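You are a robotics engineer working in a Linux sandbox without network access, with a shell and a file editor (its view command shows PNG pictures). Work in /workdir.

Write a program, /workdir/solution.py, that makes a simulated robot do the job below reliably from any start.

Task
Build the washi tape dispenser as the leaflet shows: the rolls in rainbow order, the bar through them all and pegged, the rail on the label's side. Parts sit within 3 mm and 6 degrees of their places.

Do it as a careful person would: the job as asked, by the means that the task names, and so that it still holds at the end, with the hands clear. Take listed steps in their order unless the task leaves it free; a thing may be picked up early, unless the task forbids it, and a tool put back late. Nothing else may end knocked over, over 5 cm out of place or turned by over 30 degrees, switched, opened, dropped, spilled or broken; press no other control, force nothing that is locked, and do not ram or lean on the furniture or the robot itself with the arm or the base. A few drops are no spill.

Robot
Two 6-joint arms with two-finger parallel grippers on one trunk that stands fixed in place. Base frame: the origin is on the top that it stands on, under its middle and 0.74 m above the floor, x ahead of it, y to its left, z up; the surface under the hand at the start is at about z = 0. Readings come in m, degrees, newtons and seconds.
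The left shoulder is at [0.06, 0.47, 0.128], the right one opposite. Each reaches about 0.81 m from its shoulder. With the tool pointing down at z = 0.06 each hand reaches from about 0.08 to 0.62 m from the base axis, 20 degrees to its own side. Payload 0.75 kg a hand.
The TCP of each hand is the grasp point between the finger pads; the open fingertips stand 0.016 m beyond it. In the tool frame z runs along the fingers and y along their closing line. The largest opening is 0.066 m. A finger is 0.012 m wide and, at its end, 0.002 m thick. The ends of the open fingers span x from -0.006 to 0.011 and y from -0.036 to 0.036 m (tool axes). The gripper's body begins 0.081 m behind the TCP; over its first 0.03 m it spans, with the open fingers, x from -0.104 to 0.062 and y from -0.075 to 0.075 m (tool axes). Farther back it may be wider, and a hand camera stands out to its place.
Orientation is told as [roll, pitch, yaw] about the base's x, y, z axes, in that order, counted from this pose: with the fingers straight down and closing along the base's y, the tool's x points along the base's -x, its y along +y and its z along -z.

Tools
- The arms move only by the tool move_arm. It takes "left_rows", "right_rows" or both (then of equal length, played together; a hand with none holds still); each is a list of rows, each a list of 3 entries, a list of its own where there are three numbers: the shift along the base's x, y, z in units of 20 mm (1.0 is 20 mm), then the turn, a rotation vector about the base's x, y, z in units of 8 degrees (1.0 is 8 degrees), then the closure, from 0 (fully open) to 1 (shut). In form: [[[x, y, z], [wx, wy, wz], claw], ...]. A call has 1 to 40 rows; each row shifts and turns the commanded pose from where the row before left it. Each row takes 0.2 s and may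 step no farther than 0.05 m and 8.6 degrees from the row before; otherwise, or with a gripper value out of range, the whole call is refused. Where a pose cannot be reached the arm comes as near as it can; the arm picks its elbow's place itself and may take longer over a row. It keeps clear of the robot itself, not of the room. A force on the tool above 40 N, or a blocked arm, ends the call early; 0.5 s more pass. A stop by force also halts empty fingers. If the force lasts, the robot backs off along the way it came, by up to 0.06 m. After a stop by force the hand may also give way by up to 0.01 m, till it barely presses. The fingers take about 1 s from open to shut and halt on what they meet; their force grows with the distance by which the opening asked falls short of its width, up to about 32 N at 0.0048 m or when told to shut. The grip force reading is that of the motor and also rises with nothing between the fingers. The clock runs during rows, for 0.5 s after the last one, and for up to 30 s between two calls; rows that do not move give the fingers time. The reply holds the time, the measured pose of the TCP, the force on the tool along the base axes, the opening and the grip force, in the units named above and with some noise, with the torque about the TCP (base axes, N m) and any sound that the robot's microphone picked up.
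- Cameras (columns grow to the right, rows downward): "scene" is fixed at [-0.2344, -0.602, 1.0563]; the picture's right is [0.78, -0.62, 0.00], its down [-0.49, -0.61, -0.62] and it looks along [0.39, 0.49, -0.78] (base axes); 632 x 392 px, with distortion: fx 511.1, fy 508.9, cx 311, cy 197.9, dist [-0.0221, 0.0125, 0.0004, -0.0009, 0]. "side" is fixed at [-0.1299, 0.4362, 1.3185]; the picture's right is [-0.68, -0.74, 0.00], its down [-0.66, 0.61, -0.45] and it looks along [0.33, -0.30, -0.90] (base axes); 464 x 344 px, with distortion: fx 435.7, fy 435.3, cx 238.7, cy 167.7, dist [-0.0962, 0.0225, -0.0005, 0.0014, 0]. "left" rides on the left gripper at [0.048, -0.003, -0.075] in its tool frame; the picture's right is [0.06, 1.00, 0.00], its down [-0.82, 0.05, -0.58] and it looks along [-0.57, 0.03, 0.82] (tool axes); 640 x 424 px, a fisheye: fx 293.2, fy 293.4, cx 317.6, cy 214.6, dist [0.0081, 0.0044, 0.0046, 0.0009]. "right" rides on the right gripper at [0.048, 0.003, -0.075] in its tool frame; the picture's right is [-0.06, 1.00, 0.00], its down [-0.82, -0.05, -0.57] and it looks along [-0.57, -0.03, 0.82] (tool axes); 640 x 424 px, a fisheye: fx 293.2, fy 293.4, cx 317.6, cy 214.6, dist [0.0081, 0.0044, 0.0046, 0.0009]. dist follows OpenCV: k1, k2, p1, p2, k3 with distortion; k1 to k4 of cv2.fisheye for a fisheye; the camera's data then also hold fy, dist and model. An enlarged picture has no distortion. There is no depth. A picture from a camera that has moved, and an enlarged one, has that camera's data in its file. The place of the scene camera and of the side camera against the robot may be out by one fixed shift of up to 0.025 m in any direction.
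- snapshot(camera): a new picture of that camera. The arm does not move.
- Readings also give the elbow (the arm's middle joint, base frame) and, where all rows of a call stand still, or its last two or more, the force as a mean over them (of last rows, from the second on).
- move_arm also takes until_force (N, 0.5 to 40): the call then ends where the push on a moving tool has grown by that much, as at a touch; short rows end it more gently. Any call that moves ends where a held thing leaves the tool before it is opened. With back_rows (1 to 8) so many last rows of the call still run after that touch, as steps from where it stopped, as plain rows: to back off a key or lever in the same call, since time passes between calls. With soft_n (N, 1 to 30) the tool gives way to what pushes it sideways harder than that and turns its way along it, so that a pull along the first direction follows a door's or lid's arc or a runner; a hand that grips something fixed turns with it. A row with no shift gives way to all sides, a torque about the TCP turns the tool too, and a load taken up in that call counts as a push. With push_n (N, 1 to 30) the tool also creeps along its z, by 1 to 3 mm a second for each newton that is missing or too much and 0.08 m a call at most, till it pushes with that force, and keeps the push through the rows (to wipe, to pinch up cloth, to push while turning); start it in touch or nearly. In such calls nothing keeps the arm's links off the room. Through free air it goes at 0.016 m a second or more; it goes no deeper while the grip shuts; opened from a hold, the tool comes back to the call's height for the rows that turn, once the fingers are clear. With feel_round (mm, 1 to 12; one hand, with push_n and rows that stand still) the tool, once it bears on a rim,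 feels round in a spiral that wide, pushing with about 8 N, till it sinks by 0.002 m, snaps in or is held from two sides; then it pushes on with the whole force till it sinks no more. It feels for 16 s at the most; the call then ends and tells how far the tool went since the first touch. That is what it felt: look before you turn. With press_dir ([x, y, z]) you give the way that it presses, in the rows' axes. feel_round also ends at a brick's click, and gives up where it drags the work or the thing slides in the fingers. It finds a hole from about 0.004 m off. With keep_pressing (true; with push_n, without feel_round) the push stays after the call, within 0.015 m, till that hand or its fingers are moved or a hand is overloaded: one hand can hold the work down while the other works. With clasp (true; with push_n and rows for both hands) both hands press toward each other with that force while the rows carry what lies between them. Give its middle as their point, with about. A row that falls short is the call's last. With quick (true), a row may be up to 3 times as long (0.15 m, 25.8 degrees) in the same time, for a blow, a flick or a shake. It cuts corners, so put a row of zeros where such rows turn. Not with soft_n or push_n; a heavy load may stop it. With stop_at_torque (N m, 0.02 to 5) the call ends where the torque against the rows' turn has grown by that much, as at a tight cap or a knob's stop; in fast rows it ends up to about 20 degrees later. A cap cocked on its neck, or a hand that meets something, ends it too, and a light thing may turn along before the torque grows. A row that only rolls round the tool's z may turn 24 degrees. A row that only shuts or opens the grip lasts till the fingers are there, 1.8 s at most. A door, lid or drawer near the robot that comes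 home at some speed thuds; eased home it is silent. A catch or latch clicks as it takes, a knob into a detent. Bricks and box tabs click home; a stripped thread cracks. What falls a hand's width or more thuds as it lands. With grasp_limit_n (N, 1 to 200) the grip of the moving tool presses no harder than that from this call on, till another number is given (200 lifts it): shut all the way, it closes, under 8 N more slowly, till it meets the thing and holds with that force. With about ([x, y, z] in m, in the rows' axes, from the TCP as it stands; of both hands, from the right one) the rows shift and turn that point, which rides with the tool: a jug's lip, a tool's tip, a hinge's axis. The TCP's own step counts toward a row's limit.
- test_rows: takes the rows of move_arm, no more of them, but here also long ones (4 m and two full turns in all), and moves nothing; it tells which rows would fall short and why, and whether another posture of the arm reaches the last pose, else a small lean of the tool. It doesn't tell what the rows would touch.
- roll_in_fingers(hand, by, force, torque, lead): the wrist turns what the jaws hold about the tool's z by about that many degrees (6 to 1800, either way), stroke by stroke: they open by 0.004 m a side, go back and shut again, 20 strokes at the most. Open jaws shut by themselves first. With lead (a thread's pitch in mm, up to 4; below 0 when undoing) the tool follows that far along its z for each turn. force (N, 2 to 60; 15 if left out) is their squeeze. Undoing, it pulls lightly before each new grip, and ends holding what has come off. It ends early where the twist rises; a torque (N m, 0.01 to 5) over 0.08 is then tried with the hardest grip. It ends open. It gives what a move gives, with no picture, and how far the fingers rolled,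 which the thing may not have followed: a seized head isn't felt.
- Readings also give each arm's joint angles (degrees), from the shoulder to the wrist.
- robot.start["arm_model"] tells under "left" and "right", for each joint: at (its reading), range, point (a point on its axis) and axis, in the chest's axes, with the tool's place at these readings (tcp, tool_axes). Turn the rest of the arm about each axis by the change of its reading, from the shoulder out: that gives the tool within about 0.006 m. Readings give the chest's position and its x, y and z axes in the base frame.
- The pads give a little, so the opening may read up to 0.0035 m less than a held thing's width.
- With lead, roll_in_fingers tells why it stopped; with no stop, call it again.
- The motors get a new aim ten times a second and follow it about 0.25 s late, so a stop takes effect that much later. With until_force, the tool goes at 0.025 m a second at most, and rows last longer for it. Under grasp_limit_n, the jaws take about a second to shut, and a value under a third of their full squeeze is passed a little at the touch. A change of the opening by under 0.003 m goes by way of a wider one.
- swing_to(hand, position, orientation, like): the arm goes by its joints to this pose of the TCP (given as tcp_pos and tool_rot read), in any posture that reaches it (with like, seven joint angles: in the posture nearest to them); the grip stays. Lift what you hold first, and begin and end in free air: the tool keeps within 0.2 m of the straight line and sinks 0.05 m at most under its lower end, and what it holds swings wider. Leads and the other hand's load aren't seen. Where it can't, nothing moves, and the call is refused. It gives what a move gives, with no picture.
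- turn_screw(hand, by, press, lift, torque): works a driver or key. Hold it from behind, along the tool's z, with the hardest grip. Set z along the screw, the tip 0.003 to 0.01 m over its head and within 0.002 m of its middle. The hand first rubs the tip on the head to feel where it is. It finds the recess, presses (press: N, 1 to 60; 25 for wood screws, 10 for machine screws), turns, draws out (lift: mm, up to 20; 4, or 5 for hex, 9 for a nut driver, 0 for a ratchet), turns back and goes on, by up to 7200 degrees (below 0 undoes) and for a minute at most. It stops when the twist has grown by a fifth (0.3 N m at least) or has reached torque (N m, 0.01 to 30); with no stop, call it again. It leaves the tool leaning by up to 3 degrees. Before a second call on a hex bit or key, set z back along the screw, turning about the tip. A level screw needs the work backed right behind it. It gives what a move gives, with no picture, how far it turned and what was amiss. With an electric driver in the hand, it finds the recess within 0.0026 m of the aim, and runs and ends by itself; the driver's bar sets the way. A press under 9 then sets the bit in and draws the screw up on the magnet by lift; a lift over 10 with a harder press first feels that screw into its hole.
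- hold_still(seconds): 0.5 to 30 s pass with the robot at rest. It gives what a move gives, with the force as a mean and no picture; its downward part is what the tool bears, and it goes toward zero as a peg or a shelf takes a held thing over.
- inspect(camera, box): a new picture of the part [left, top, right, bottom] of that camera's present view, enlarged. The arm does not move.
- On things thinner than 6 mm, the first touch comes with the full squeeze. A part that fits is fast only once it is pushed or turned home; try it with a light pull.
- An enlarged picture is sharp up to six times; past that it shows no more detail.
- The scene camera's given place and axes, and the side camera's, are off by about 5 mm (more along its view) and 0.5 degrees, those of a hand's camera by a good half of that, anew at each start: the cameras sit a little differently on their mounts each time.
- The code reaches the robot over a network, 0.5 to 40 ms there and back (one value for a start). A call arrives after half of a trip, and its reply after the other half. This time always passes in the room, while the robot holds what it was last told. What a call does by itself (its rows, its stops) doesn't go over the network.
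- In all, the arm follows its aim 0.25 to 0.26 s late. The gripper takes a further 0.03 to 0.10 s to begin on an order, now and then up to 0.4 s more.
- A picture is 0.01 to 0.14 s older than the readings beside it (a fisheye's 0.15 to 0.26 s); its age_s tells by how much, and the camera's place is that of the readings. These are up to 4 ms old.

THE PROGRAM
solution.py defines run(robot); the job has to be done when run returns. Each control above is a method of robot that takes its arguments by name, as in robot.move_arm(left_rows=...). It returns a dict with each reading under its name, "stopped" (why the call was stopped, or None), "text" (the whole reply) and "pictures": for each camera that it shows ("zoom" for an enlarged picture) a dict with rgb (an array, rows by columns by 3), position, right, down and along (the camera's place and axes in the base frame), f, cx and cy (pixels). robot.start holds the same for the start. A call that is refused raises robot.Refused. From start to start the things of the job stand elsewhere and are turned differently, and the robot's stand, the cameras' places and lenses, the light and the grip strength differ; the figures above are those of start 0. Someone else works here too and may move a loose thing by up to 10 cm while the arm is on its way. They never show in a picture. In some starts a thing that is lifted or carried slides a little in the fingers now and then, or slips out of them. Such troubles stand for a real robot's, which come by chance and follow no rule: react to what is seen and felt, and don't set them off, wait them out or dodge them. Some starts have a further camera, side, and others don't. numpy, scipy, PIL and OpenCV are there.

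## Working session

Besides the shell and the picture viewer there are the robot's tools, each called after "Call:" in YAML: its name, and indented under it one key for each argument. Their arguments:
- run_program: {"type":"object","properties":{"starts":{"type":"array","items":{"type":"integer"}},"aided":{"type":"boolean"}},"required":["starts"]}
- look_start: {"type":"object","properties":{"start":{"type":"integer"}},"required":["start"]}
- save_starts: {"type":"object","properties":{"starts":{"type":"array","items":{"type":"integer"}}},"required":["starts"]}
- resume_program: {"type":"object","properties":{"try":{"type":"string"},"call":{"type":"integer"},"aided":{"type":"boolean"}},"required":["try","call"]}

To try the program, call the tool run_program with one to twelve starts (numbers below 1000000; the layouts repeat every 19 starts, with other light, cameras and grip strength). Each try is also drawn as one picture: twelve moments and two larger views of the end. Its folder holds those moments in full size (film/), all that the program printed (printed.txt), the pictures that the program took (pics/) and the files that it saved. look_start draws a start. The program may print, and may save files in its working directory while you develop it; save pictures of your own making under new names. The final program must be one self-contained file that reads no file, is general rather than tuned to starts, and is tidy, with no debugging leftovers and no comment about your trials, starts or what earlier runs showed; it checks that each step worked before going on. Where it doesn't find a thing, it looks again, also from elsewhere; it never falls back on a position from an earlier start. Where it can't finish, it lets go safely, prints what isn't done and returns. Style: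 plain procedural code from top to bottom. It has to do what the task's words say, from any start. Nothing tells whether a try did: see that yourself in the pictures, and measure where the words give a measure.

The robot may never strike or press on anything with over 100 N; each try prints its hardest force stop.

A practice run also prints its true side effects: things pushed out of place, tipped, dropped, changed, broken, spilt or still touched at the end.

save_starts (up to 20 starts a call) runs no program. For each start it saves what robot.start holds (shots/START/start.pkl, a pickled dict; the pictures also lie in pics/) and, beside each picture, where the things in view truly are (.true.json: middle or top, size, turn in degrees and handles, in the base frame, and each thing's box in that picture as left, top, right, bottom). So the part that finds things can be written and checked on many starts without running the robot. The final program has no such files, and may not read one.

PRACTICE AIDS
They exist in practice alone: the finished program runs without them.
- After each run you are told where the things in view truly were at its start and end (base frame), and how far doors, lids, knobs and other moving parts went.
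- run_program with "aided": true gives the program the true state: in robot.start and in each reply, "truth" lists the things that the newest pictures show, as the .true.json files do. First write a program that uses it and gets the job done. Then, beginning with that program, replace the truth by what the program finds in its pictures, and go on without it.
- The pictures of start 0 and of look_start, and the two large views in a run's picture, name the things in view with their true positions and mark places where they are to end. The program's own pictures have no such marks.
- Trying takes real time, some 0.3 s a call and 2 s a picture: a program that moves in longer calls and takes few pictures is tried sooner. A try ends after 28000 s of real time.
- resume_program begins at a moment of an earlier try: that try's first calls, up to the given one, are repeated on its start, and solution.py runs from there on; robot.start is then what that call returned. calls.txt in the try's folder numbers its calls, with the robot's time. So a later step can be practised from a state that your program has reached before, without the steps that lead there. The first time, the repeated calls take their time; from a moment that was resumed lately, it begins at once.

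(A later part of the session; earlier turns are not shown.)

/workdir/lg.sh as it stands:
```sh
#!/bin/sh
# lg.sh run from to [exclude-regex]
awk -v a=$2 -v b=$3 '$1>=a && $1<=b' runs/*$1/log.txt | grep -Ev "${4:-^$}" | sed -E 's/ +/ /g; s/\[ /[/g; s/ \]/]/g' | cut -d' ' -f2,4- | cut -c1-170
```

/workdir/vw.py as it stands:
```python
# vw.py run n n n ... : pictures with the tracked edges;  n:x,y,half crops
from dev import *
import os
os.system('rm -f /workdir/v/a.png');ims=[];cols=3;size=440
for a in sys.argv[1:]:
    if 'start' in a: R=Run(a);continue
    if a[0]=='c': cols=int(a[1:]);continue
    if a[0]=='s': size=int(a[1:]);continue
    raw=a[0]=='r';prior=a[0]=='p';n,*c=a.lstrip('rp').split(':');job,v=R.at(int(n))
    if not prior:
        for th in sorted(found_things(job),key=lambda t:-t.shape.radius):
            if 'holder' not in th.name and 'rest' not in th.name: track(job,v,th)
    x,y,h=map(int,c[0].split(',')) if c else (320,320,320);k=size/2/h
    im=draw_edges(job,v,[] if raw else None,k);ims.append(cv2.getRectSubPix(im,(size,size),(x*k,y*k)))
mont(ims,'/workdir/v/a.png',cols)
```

Call:
run_program:
  starts: [23,28,31,35,36]
  aided: true

```text
start 23: the program ran to its end; ended at 573 s after 458 calls; force stops 0; side effects: wd bar is still touched; picture: runs/015_start23/film.png
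truly, at the start (base frame, m): dispenser base middle [0.313, -0.224, 0.015], turned -164.0 degrees; dotted tape roll middle [0.178, 0.131, 0.029], turned -166.0 degrees; dotted tape roll middle [0.142, 0.277, 0.029], turned -166.0 degrees; dotted tape roll middle [0.203, 0.034, 0.029], turned -166.0 degrees; dotted tape roll middle [0.166, 0.18, 0.029], turned -166.0 degrees; dotted tape roll middle [0.19, 0.083, 0.029], turned -166.0 degrees; dotted tape roll middle [0.154, 0.228, 0.029], turned -166.0 degrees; end cheek middle [0.291, 0.043, 0.035], turned -86.0 degrees; lock peg middle [0.133, 0.013, 0.006], turned -31.0 degrees; end cheek middle [0.295, -0.012, 0.035], turned -86.0 degrees; lock peg middle [0.152, -0.105, 0.006], turned 71.0 degrees; spindle bar middle [0.213, -0.453, 0.018], turned -58.0 degrees; notched rail middle [0.257, -0.426, 0.016], turned -58.0 degrees; bar rest middle [0.235, -0.439, 0.007], turned -58.0 degrees; leaflet middle [0.587, -0.157, 0.133], turned -85.0 degrees; parts holder middle [0.296, -0.031, 0.011], turned -86.0 degrees
truly, at the end (base frame, m): dispenser base middle [0.323, -0.22, 0.015], turned -164.0 degrees; dotted tape roll middle [0.178, 0.131, 0.029], turned -166.0 degrees; dotted tape roll middle [0.142, 0.277, 0.029], turned -166.0 degrees; dotted tape roll middle [0.203, 0.034, 0.029], turned -166.0 degrees; dotted tape roll middle [0.166, 0.18, 0.029], turned -166.0 degrees; dotted tape roll middle [0.19, 0.083, 0.029], turned -166.0 degrees; dotted tape roll middle [0.154, 0.228, 0.029], turned -166.0 degrees; end cheek middle [0.387, -0.203, 0.037], turned -164.0 degrees; lock peg middle [0.133, 0.013, 0.006], turned -31.0 degrees; end cheek middle [0.261, -0.237, 0.037], turned 16.0 degrees; lock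 peg middle [0.152, -0.105, 0.006], turned 71.0 degrees; spindle bar middle [0.17, -0.261, 0.039], turned -164.0 degrees; notched rail middle [0.257, -0.426, 0.016], turned -58.0 degrees; parts holder middle [0.296, -0.026, 0.011], turned -86.0 degrees; bar rest middle [0.235, -0.439, 0.007], turned -58.0 degrees; roll holder middle [0.171, 0.155, 0.007], turned -76.0 degrees
the first cheek does not sit right
the second cheek does not sit right
the second cheek is not where it was
the base is not where it was
the base is not where it was
the base is not where it was
not done: bar

start 28: the program ran to its end; ended at 427 s after 361 calls; force stops 0; side effects: none; picture: runs/015_start28/film.png
truly, at the start (base frame, m): dispenser base middle [0.432, -0.29, 0.015], turned -106.0 degrees; dotted tape roll middle [0.246, 0.064, 0.029], turned 179.0 degrees; dotted tape roll middle [0.249, 0.214, 0.029], turned 179.0 degrees; dotted tape roll middle [0.244, -0.036, 0.029], turned 179.0 degrees; dotted tape roll middle [0.247, 0.114, 0.029], turned 179.0 degrees; dotted tape roll middle [0.245, 0.014, 0.029], turned 179.0 degrees; dotted tape roll middle [0.248, 0.164, 0.029], turned 179.0 degrees; end cheek middle [0.356, 0.177, 0.035], turned -95.0 degrees; lock peg middle [0.113, 0.003, 0.006], turned 98.0 degrees; end cheek middle [0.351, 0.122, 0.035], turned -95.0 degrees; lock peg middle [0.318, -0.237, 0.006], turned -156.0 degrees; spindle bar middle [0.171, -0.261, 0.018], turned -115.0 degrees; notched rail middle [0.218, -0.283, 0.016], turned -115.0 degrees; parts holder middle [0.35, 0.102, 0.011], turned -95.0 degrees; roll holder middle [0.246, 0.089, 0.007], turned -91.0 degrees; bar rest middle [0.195, -0.272, 0.007], turned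 -115.0 degrees
truly, at the end (base frame, m): dispenser base middle [0.433, -0.288, 0.015], turned -106.0 degrees; dotted tape roll middle [0.246, 0.064, 0.029], turned 179.0 degrees; dotted tape roll middle [0.249, 0.214, 0.029], turned 179.0 degrees; dotted tape roll middle [0.244, -0.036, 0.029], turned 179.0 degrees; dotted tape roll middle [0.247, 0.114, 0.029], turned 179.0 degrees; dotted tape roll middle [0.245, 0.014, 0.029], turned 179.0 degrees; dotted tape roll middle [0.248, 0.164, 0.029], turned 179.0 degrees; end cheek middle [0.415, -0.352, 0.037], turned -106.0 degrees; lock peg middle [0.113, 0.003, 0.006], turned 98.0 degrees; end cheek middle [0.451, -0.224, 0.037], turned -106.0 degrees; lock peg middle [0.238, -0.3, 0.006], turned -25.0 degrees; spindle bar middle [0.433, -0.288, 0.038], turned 74.0 degrees; notched rail middle [0.218, -0.283, 0.016], turned -115.0 degrees; bar rest middle [0.195, -0.272, 0.007], turned -115.0 degrees; parts holder middle [0.35, 0.103, 0.011], turned -95.0 degrees; roll holder middle [0.246, 0.089, 0.007], turned -91.0 degrees
the bar does not go in
the first peg is not where it was
no hand can get at the first peg
no hand can get at the first peg
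not done: first peg

start 31: the program ran to its end; ended at 536 s after 482 calls; force stops 0; side effects: wd bar is still touched; picture: runs/015_start31/film.png
truly, at the start (base frame, m): dispenser base middle [0.23, -0.048, 0.015], turned -8.0 degrees; dotted tape roll middle [0.225, 0.16, 0.029], turned -178.0 degrees; dotted tape roll middle [0.22, 0.31, 0.029], turned -178.0 degrees; dotted tape roll middle [0.228, 0.06, 0.029], turned -178.0 degrees; dotted tape roll middle [0.223, 0.21, 0.029], turned -178.0 degrees; dotted tape roll middle [0.227, 0.11, 0.029], turned -178.0 degrees; dotted tape roll middle [0.222, 0.26, 0.029], turned -178.0 degrees; end cheek middle [0.483, 0.204, 0.035], turned -94.0 degrees; lock peg middle [0.397, 0.187, 0.006], turned 4.0 degrees; end cheek middle [0.479, 0.149, 0.035], turned -94.0 degrees; lock peg middle [0.331, -0.317, 0.006], turned 94.0 degrees; spindle bar middle [0.237, -0.253, 0.018], turned -81.0 degrees; notched rail middle [0.288, -0.245, 0.016], turned -81.0 degrees; roll holder middle [0.223, 0.185, 0.007], turned -88.0 degrees; leaflet middle [0.525, -0.235, 0.133], turned -91.0 degrees; bar rest middle [0.263, -0.249, 0.007], turned -81.0 degrees
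truly, at the end (base frame, m): dispenser base middle [0.23, -0.086, 0.015], turned 18.0 degrees; dotted tape roll middle [0.225, 0.16, 0.029], turned -178.0 degrees; dotted tape roll middle [0.22, 0.31, 0.029], turned -178.0 degrees; dotted tape roll middle [0.228, 0.06, 0.029], turned -178.0 degrees; dotted tape roll middle [0.223, 0.21, 0.029], turned -178.0 degrees; dotted tape roll middle [0.227, 0.11, 0.029], turned -178.0 degrees; dotted tape roll middle [0.222, 0.26, 0.029], turned -178.0 degrees; end cheek middle [0.293, -0.065, 0.037], turned 18.0 degrees; lock peg middle [0.397, 0.187, 0.006], turned 4.0 degrees; end cheek middle [0.169, -0.106, 0.037], turned 18.0 degrees; lock peg middle [0.331, -0.317, 0.006], turned 94.0 degrees; spindle bar middle [0.078, -0.132, 0.041], turned -161.0 degrees; notched rail middle [0.288, -0.245, 0.016], turned -81.0 degrees; roll holder middle [0.223, 0.185, 0.007], turned -88.0 degrees; bar rest middle [0.263, -0.249, 0.007], turned -81.0 degrees; parts holder middle [0.478, 0.129, 0.011], turned -94.0 degrees
the bar does not go in
the bar does not go in
the bar does not go in
not done: bar

start 35: the program ran to its end; ended at 230 s after 168 calls; force stops 0; side effects: wd bar is still touched; picture: runs/015_start35/film.png
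truly, at the start (base frame, m): dispenser base middle [0.176, 0.01, 0.015], turned 50.0 degrees; dotted tape roll middle [0.235, 0.252, 0.029], turned 28.0 degrees; dotted tape roll middle [0.203, 0.338, 0.03], turned -152.0 degrees; dotted tape roll middle [0.279, 0.159, 0.029], turned 24.0 degrees; dotted tape roll middle [0.222, 0.276, 0.022], turned 97.0 degrees; dotted tape roll middle [0.268, 0.186, 0.022], turned 79.0 degrees; dotted tape roll middle [0.205, 0.312, 0.027], turned 74.0 degrees; end cheek middle [0.408, 0.251, 0.035], turned -120.0 degrees; lock peg middle [0.244, -0.115, 0.014], turned 37.0 degrees; end cheek middle [0.38, 0.204, 0.035], turned -120.0 degrees; lock peg middle [0.3, -0.094, 0.014], turned -8.0 degrees; spindle bar middle [0.088, -0.19, 0.018], turned -119.0 degrees; notched rail middle [0.134, -0.215, 0.016], turned -119.0 degrees; roll holder middle [0.223, 0.277, 0.007], turned -65.0 degrees; parts holder middle [0.371, 0.186, 0.011], turned -120.0 degrees; bar rest middle [0.111, -0.203, 0.007], turned -119.0 degrees
truly, at the end (base frame, m): dispenser base middle [0.177, 0.013, 0.015], turned 50.0 degrees; dotted tape roll middle [0.235, 0.252, 0.029], turned 28.0 degrees; dotted tape roll middle [0.203, 0.338, 0.03], turned -152.0 degrees; dotted tape roll middle [0.279, 0.159, 0.029], turned 24.0 degrees; dotted tape roll middle [0.222, 0.276, 0.022], turned 97.0 degrees; dotted tape roll middle [0.268, 0.186, 0.022], turned 79.0 degrees; dotted tape roll middle [0.205, 0.312, 0.027], turned 74.0 degrees; end cheek middle [0.22, 0.063, 0.037], turned 50.0 degrees; lock peg middle [0.244, -0.115, 0.014], turned 37.0 degrees; end cheek middle [0.134, -0.037, 0.037], turned 50.0 degrees; lock peg middle [0.3, -0.094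, 0.014], turned -8.0 degrees; spindle bar middle [0.063, -0.127, 0.041], turned 51.0 degrees; notched rail middle [0.134, -0.215, 0.016], turned -119.0 degrees; bar rest middle [0.111, -0.202, 0.007], turned -119.0 degrees; roll holder middle [0.223, 0.277, 0.007], turned -65.0 degrees; parts holder middle [0.371, 0.185, 0.011], turned -120.0 degrees
the base is not where it was
the right arm has no free way
the right arm has no free way
not done: bar

start 36: the program ran to its end; ended at 391 s after 347 calls; force stops 0; side effects: wd bar is still touched; picture: runs/015_start36/film.png
truly, at the start (base frame, m): dispenser base middle [0.188, -0.088, 0.015], turned -158.0 degrees; dotted tape roll middle [0.281, 0.199, 0.029], turned 158.0 degrees; dotted tape roll middle [0.338, 0.338, 0.029], turned 158.0 degrees; dotted tape roll middle [0.243, 0.107, 0.029], turned 158.0 degrees; dotted tape roll middle [0.3, 0.245, 0.029], turned 158.0 degrees; dotted tape roll middle [0.262, 0.153, 0.029], turned 158.0 degrees; dotted tape roll middle [0.319, 0.292, 0.029], turned 158.0 degrees; end cheek middle [0.517, 0.263, 0.035], turned -121.0 degrees; lock peg middle [0.038, 0.253, 0.006], turned 47.0 degrees; end cheek middle [0.489, 0.216, 0.035], turned -121.0 degrees; lock peg middle [0.269, 0.01, 0.006], turned 47.0 degrees; spindle bar middle [0.171, -0.266, 0.018], turned -109.0 degrees; notched rail middle [0.22, -0.284, 0.016], turned -109.0 degrees; parts holder middle [0.479, 0.199, 0.011], turned -121.0 degrees; roll holder middle [0.29, 0.223, 0.007], turned -112.0 degrees; bar rest middle [0.196, -0.275, 0.007], turned -109.0 degrees
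truly, at the end (base frame, m): dispenser base middle [0.188, -0.088, 0.015], turned -158.0 degrees; dotted tape roll middle [0.281, 0.199, 0.029], turned 158.0 degrees; dotted tape roll middle [0.338, 0.338, 0.029], turned 158.0 degrees; dotted tape roll middle [0.243, 0.107, 0.029], turned 158.0 degrees; dotted tape roll middle [0.3, 0.245, 0.029], turned 158.0 degrees; dotted tape roll middle [0.262, 0.153, 0.029], turned 158.0 degrees; dotted tape roll middle [0.319, 0.292, 0.029], turned 158.0 degrees; end cheek middle [0.249, -0.063, 0.037], turned -158.0 degrees; lock peg middle [0.038, 0.253, 0.006], turned 47.0 degrees; end cheek middle [0.128, -0.112, 0.037], turned -158.0 degrees; lock peg middle [0.269, 0.01, 0.006], turned 47.0 degrees; spindle bar middle [0.039, -0.145, 0.04], turned -157.0 degrees; notched rail middle [0.22, -0.284, 0.016], turned -109.0 degrees; bar rest middle [0.196, -0.275, 0.007], turned -109.0 degrees; roll holder middle [0.29, 0.223, 0.007], turned -112.0 degrees; parts holder middle [0.479, 0.199, 0.011], turned -121.0 degrees
the move was stopped: stopped in row 11 (right hand): the held thing left the tool; the commanded pose is now the measured one
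the right arm has no free way
the bar does not go in
not done: bar
```

```bash
cd /workdir; grep -E "mount|SETBACK|twin.*cheek" runs/015_start23/log.txt | sed -E 's/ +/ /g' | cut -c1-110; n=$(grep "mount bar" runs/015_start31/log.txt | head -1 | awk '{print $1}'); ./lg.sh 015_start31 $n $((n+62)) 'slide|grip_v|first_grip'
```

```text
 27 16 choose_twin -> first cheek lead 32 
 27 16 choose_twin -> second cheek lead 31 
 33 50 mount first cheek
 39 63 choose_twin -> first cheek lead 56 
 85 112 SETBACK the first cheek does not sit right
 87 120 mount first cheek
 126 158 mount -> DONE first cheek [ 0.4 0.7 -0.8 0.1 0. -0.2] 
 126 158 mount second cheek
 132 165 choose_twin -> second cheek lead 37 
 175 216 SETBACK the second cheek does not sit right
 177 224 mount second cheek
 183 231 SETBACK the second cheek is not where it was
 185 235 mount second cheek
 191 246 choose_twin -> second cheek lead 0 
 197 257 choose_twin -> second cheek lead 1 
 344 402 mount -> DONE second cheek [ 0.2 -0.2 -1.2 0.4 0.1 -0.2] [12s]
 344 402 mount bar
 383 452 SETBACK the base is not where it was
 386 466 mount bar
 420 512 SETBACK the base is not where it was
 423 526 mount bar
 458 572 SETBACK the base is not where it was
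165 see base l164:s0.74 c0.77 L566 d0.8/0.2 r165:s0.75 c0.67 L627 d0.4/0.0
165 see second cheek l164:s0.91 c0.75 L129 d1.3/1.1 r165:s0.88 c0.83 L139 d1.4/1.0
165 watch -> [-0.5 0.1 -0.7 0. -0.3 0.1] 
165 mount -> DONE second cheek [-0.5 0.1 -0.7 0. -0.3 0.1] [5s]
165 mount bar
168 see bar r168:s0.94 c0.94 L353 d1.7/0.4
169 take_hold right bar pad[-83. 0. 0.] z[0.3 0. -1.] y[0. -1. 0.] q[22. 0.3 134.8 20.7 43.4 85.8]
172 see bar r172:s0.94 c0.94 L148 d0.6/0.0
172 see base r172:-
172 see first cheek r172:-
172 see bar rest r172:s0.85 c0.83 L235 d1.2/0.3
172 see rail r172:s0.92 c0.95 L116 d1.2/0.9
175 see bar r175:s0.93 c0.93 L129 d0.5/0.2
176 settle -> [-0.2 -0.7 0.6 -0.3 0.2 -0.1] 
178 settle -> [-0.3 -0.6 -0.4 -0.3 -0.2 0.1] 
179 take_hold -> width 11.0 
182 see bar r182:s0.92 c0.87 L109 d1.9/1.9
182 check_hold -> w11.0 off[0.8 -0.1 -0.7 -1.2 -0.9 0.] 
182 fit_in right pad[-83.5 -0.1 -0.9] z[0.3 0. -1.] y[0. -1. -0.] q[84.2 18.5 108.4 -19.3 46.8 -104.6]
188 see base r187:- l188:s0.78 c0.83 L524 d1.8/0.6
188 see bar r187:s0.91 c0.79 L119 d0.8/0.5 l188:s0.82 c0.46 L138 d3.9/1.2
188 watch -> [-181.8 -7.2 13.3 -4.2 1.9 -0.4] 
190 settle -> [-1. -0.5 -1.3 -0.8 0.7 0.5] 
190 pass_gate 161
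194 see base r193:- l194:s0.75 c0.84 L525 d0.4/0.0
194 see bar r193:s0.92 c0.81 L119 d0.9/0.5 l194:s0.82 c0.50 L167 d1.9/0.6
194 watch -> [-166.3 0.5 0. -0.2 0.2 -0.] 
198 see base r197:- l198:s0.68 c0.72 L530 d0.2/0.1
198 see bar r197:s0.92 c0.81 L119 d0.9/0.4 l198:s0.83 c0.48 L166 d1.4/0.3
198 watch -> [-159.4 0.2 0. 0.4 -0.1 0.] 
202 see base r201:- l202:s0.76 c0.84 L532 d0.4/0.1
202 see bar r201:s0.92 c0.81 L119 d0.7/0.3 l202:s0.82 c0.48 L171 d1.3/0.2
202 watch -> [-164.8 0.1 0.4 -0. -0. -0.3] 
203 settle -> [0.3 -0. 0.3 0.1 -0. -0.3] 
206 see base r205:- l206:s0.75 c0.84 L532 d0.2/0.0
206 see bar r205:s0.92 c0.79 L119 d0.6/0.3 l206:s0.83 c0.50 L167 d0.7/0.2
206 watch -> [-165.6 0.2 0.3 0. -0.1 -0.3] 
210 see base r209:- l210:s0.70 c0.72 L539 d0.2/0.1
210 see bar r209:s0.91 c0.76 L119 d0.6/0.3 l210:s0.83 c0.49 L166 d0.9/0.3
210 watch -> [-159.5 -0. -0.4 0.5 0. 0.4] 
214 see base r213:- l214:s0.77 c0.84 L537 d0.1/0.1
214 see bar r213:s0.92 c0.82 L117 d0.4/0.2 l214:s0.82 c0.49 L171 d1.0/0.2
214 watch -> [-165.6 -0.1 1.3 0.3 -0.2 -0.1] 
218 see base r217:- l218:s0.69 c0.72 L537 d0.1/0.0
218 see bar r217:s0.92 c0.82 L117 d0.6/0.3 l218:s0.83 c0.48 L167 d0.9/0.3
218 watch -> [-159.3 0.3 1.2 0.3 -0.2 -0.3] 
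222 see base r221:- l222:s0.77 c0.85 L537 d0.2/0.0
222 see bar r221:s0.92 c0.80 L115 d0.4/0.2 l222:s0.82 c0.47 L175 d0.8/0.0
222 watch -> [-164.6 -1.8 -2.8 -0.6 -0.1 0.1] 
224 settle -> [-0.4 -0. -0.5 0.2 0. -0.] 
227 see base r226:- l227:s0.76 c0.84 L536 d0.1/0.0
227 see bar r226:s0.92 c0.82 L115 d0.3/0.1 l227:s0.82 c0.50 L167 d0.5/0.1
227 watch -> [-166.4 0.2 -1.8 0.2 -0.1 0.] 
```

```bash
cd /workdir && python3 vw.py 015_start31 198 r198:320,320,90 197 015_start23 383 85 183; ./lg.sh 015_start23 76 85 'slide|see'; ./lg.sh 015_start23 165 191 'slide|see base'|cut -c1-100;  ./lg.sh 015_start23 370 383 'slide|see bar'; ./lg.sh 015_start35 150 170 'slide|settle' | tail -12
```

```text
79 watch -> [1.2 -0.3 9.3 9.1 0.5 -0.1] 
85 watch -> [0.3 0.7 3. 1.4 0.6 0.3] 
85 SETBACK the first cheek does not sit right
165 settle -> [0.3 -0. 0.7 0.5 0. -0.2] 
169 see second cheek r168:s0.75 c0.59 L132 d3.7/11.8 l169:s0.88 c0.85 L99 d2.2/2.8
169 watch -> [0.2 -0.7 9.6 8.5 -0.2 0.6] 
175 see second cheek r174:s0.54 c0.74 L188 d3.9/2.9 l175:s0.56 c0.73 L149 d2.1/8.3
175 watch -> [0.9 -0.2 1.8 8.1 0.4 1.5] 
175 SETBACK the second cheek does not sit right
177 mount second cheek
177 grip_values -> [1.9 0. 4. 5.9 9.9 8.] 
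177 first_grip -> 
177 take_hold right second cheek pad[0. 0. 18.] z[0. -0. -1.] y[-1. -0. 0.] q[54.6 11.8 111. -8.2 63
180 see second cheek r180:s0.73 c0.89 L138 d5.7/1.3
183 see second cheek r183:s0.34 c0.77 L136 d2.8/1.1
183 SETBACK the second cheek is not where it was
185 mount second cheek
185 search second cheek
191 see roll holder r188:- r191:s0.59 c0.29 L370 d3.2/0.7
191 see parts holder r188:s0.93 c0.80 L206 d6.9/1.2 r191:s0.86 c0.67 L317 d4.8/0.4
191 see bar r188:s0.92 c0.87 L299 d2.4/0.7 r191:s0.88 c0.93 L77 d1.0/0.3
191 see bar rest r188:s0.79 c0.72 L438 d2.7/0.5 r191:s0.84 c0.88 L88 d1.0/0.7
191 see rail r188:s0.94 c0.99 L242 d0.9/0.3 r191:-
191 see red roll r188:- r191:s0.88 c0.73 L140 d0.6/0.3
191 see orange roll r188:- r191:s0.86 c0.63 L130 d1.7/0.2
191 see yellow roll r188:- r191:s0.87 c0.83 L180 d1.4/0.3
191 see green roll r188:- r191:s0.85 c0.72 L135 d1.3/0.3
191 see blue roll r188:- r191:s0.78 c0.91 L138 d1.3/0.4
191 see violet roll r188:- r191:s0.86 c0.81 L133 d2.7/0.3
191 see first peg r188:- r191:s0.61 c0.48 L76 d1.7/0.6
191 see second peg r188:- r191:s0.59 c0.48 L72 d0.9/0.6
191 find -> roll holder NO 
191 choose_twin -> second cheek lead 0 
191 find -> second cheek [254.3 -226.4 34.8] z[0. -0.1 -1.] 
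191 find -> roll holder NO 
372 see base r371:- l372:s0.76 c0.79 L477 d0.0/0.1
372 watch -> [166.4 -0.2 -1.1 -0.2 -0.2 0.1] 
373 settle -> [-0.3 0.5 -0.7 0.1 0.3 0.2] 
376 see base r375:- l376:s0.76 c0.80 L470 d0.2/0.1
376 watch -> [166.1 -0.1 -0.6 -0.3 -0.3 0.2] 
379 settle -> [0.1 0.7 1. 0.1 -0. 0.4] 
383 see base r382:- l383:s0.48 c0.54 L484 d1.4/0.2
383 SETBACK the base is not where it was
150 pass_gate 161
154 see base r153:- l154:s0.71 c0.85 L444 d0.3/0.1
154 see bar r153:s0.92 c0.84 L127 d0.3/0.2 l154:s0.91 c0.92 L166 d2.8/0.6
154 watch -> [-167.2 2.5 -1.4 -0.3 0.6 0.2] 
161 see base r160:- l161:s0.73 c0.86 L451 d0.2/0.1
161 see bar r160:s0.93 c0.86 L131 d0.4/0.3 l161:s0.91 c0.92 L166 d1.4/0.4
161 watch -> [-166.8 -0.7 -0.3 -0. 0.1 -0.4] 
166 see base r165:- l166:s0.51 c0.64 L494 d1.2/0.3
166 SETBACK the base is not where it was
```

View /workdir/v/a.png

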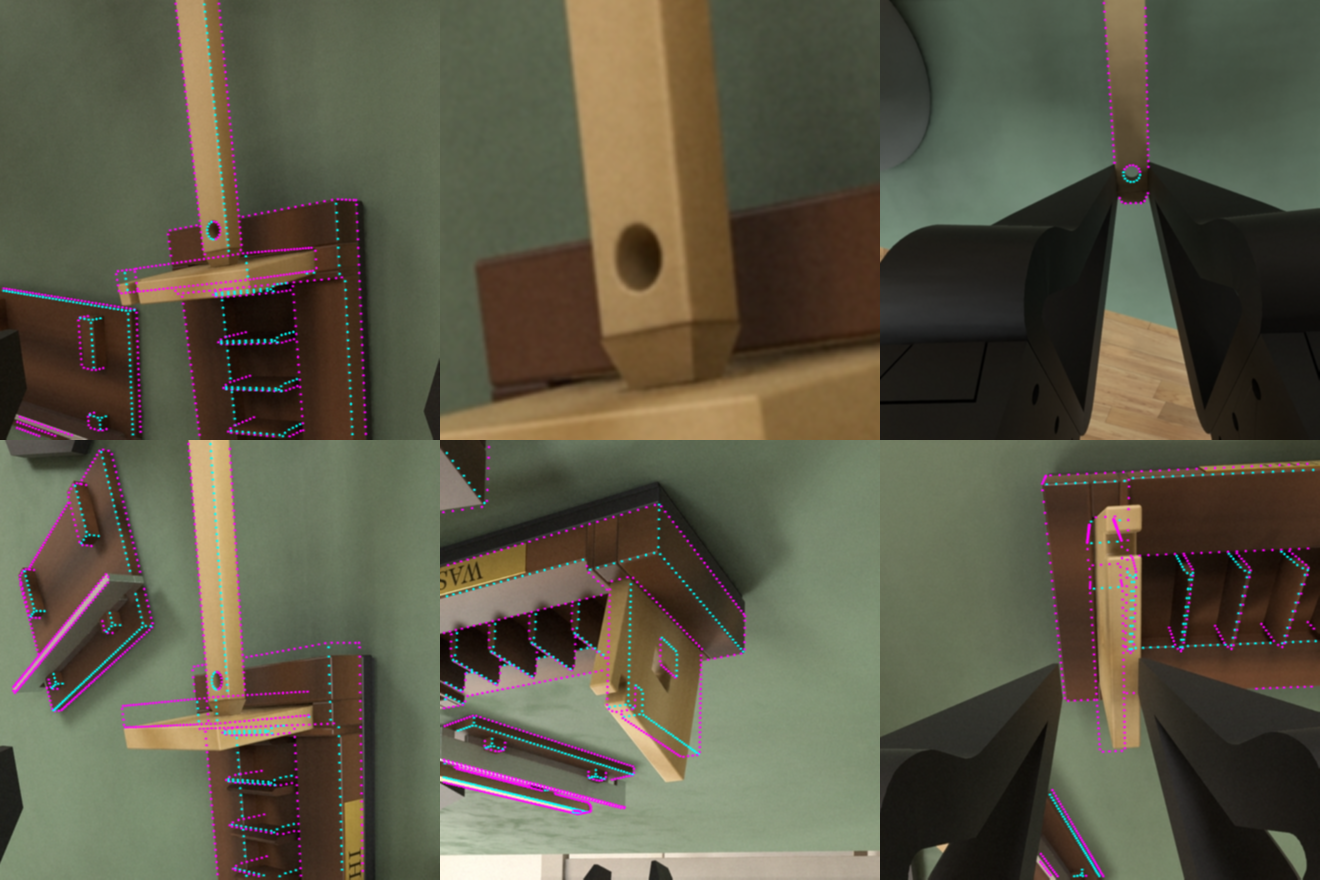

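```bash
cd /workdir && wc -l src/*.py && ls . exp runs
```

```text
  172 src/a_geom.py
   98 src/b_parts.py
   74 src/c_arm.py
  134 src/d_belief.py
  176 src/e_vision.py
  245 src/f_find.py
  116 src/g_motion.py
  215 src/h_plan.py
  133 src/i_look.py
  242 src/j_skill.py
   94 src/k_job.py
 1699 total
.:
alltruth.py
build.sh
calib.py
data.py
dev.py
ed.py
exp
lg.sh
mont.py
pics
plot.py
runs
shots
solution.py
src
start0
t_fing.py
t_fing2.py
t_lab.py
t_plan.py
t_sur.py
v
vw.py

exp:
basefit.pkl
c1.py
dbg.py
e1.py
e2.py
e3.py
e4.py
e5.py
e6.py
e7.py
f1.py
f2.py
f3.py
f4.py
lib0.py
m1.py
m2.py
m3.py
m4.py
m5.py
m6.py
m7.py
noroll.py
rec.py
s1.py
v0.py

runs:
002_start2
003_start0
004_start0
005_start1
005_start12
005_start13
005_start5
006_start12
006_start18
007_start6
007_start9
008_start6
008_start9
009_start6
010_start6
011_start18
012_start6
013_start19
013_start23
013_start27
013_start28
013_start31
013_start34
013_start35
013_start36
014_start23
014_start28
014_start31
014_start36
015_start23
015_start28
015_start31
015_start35
015_start36
```

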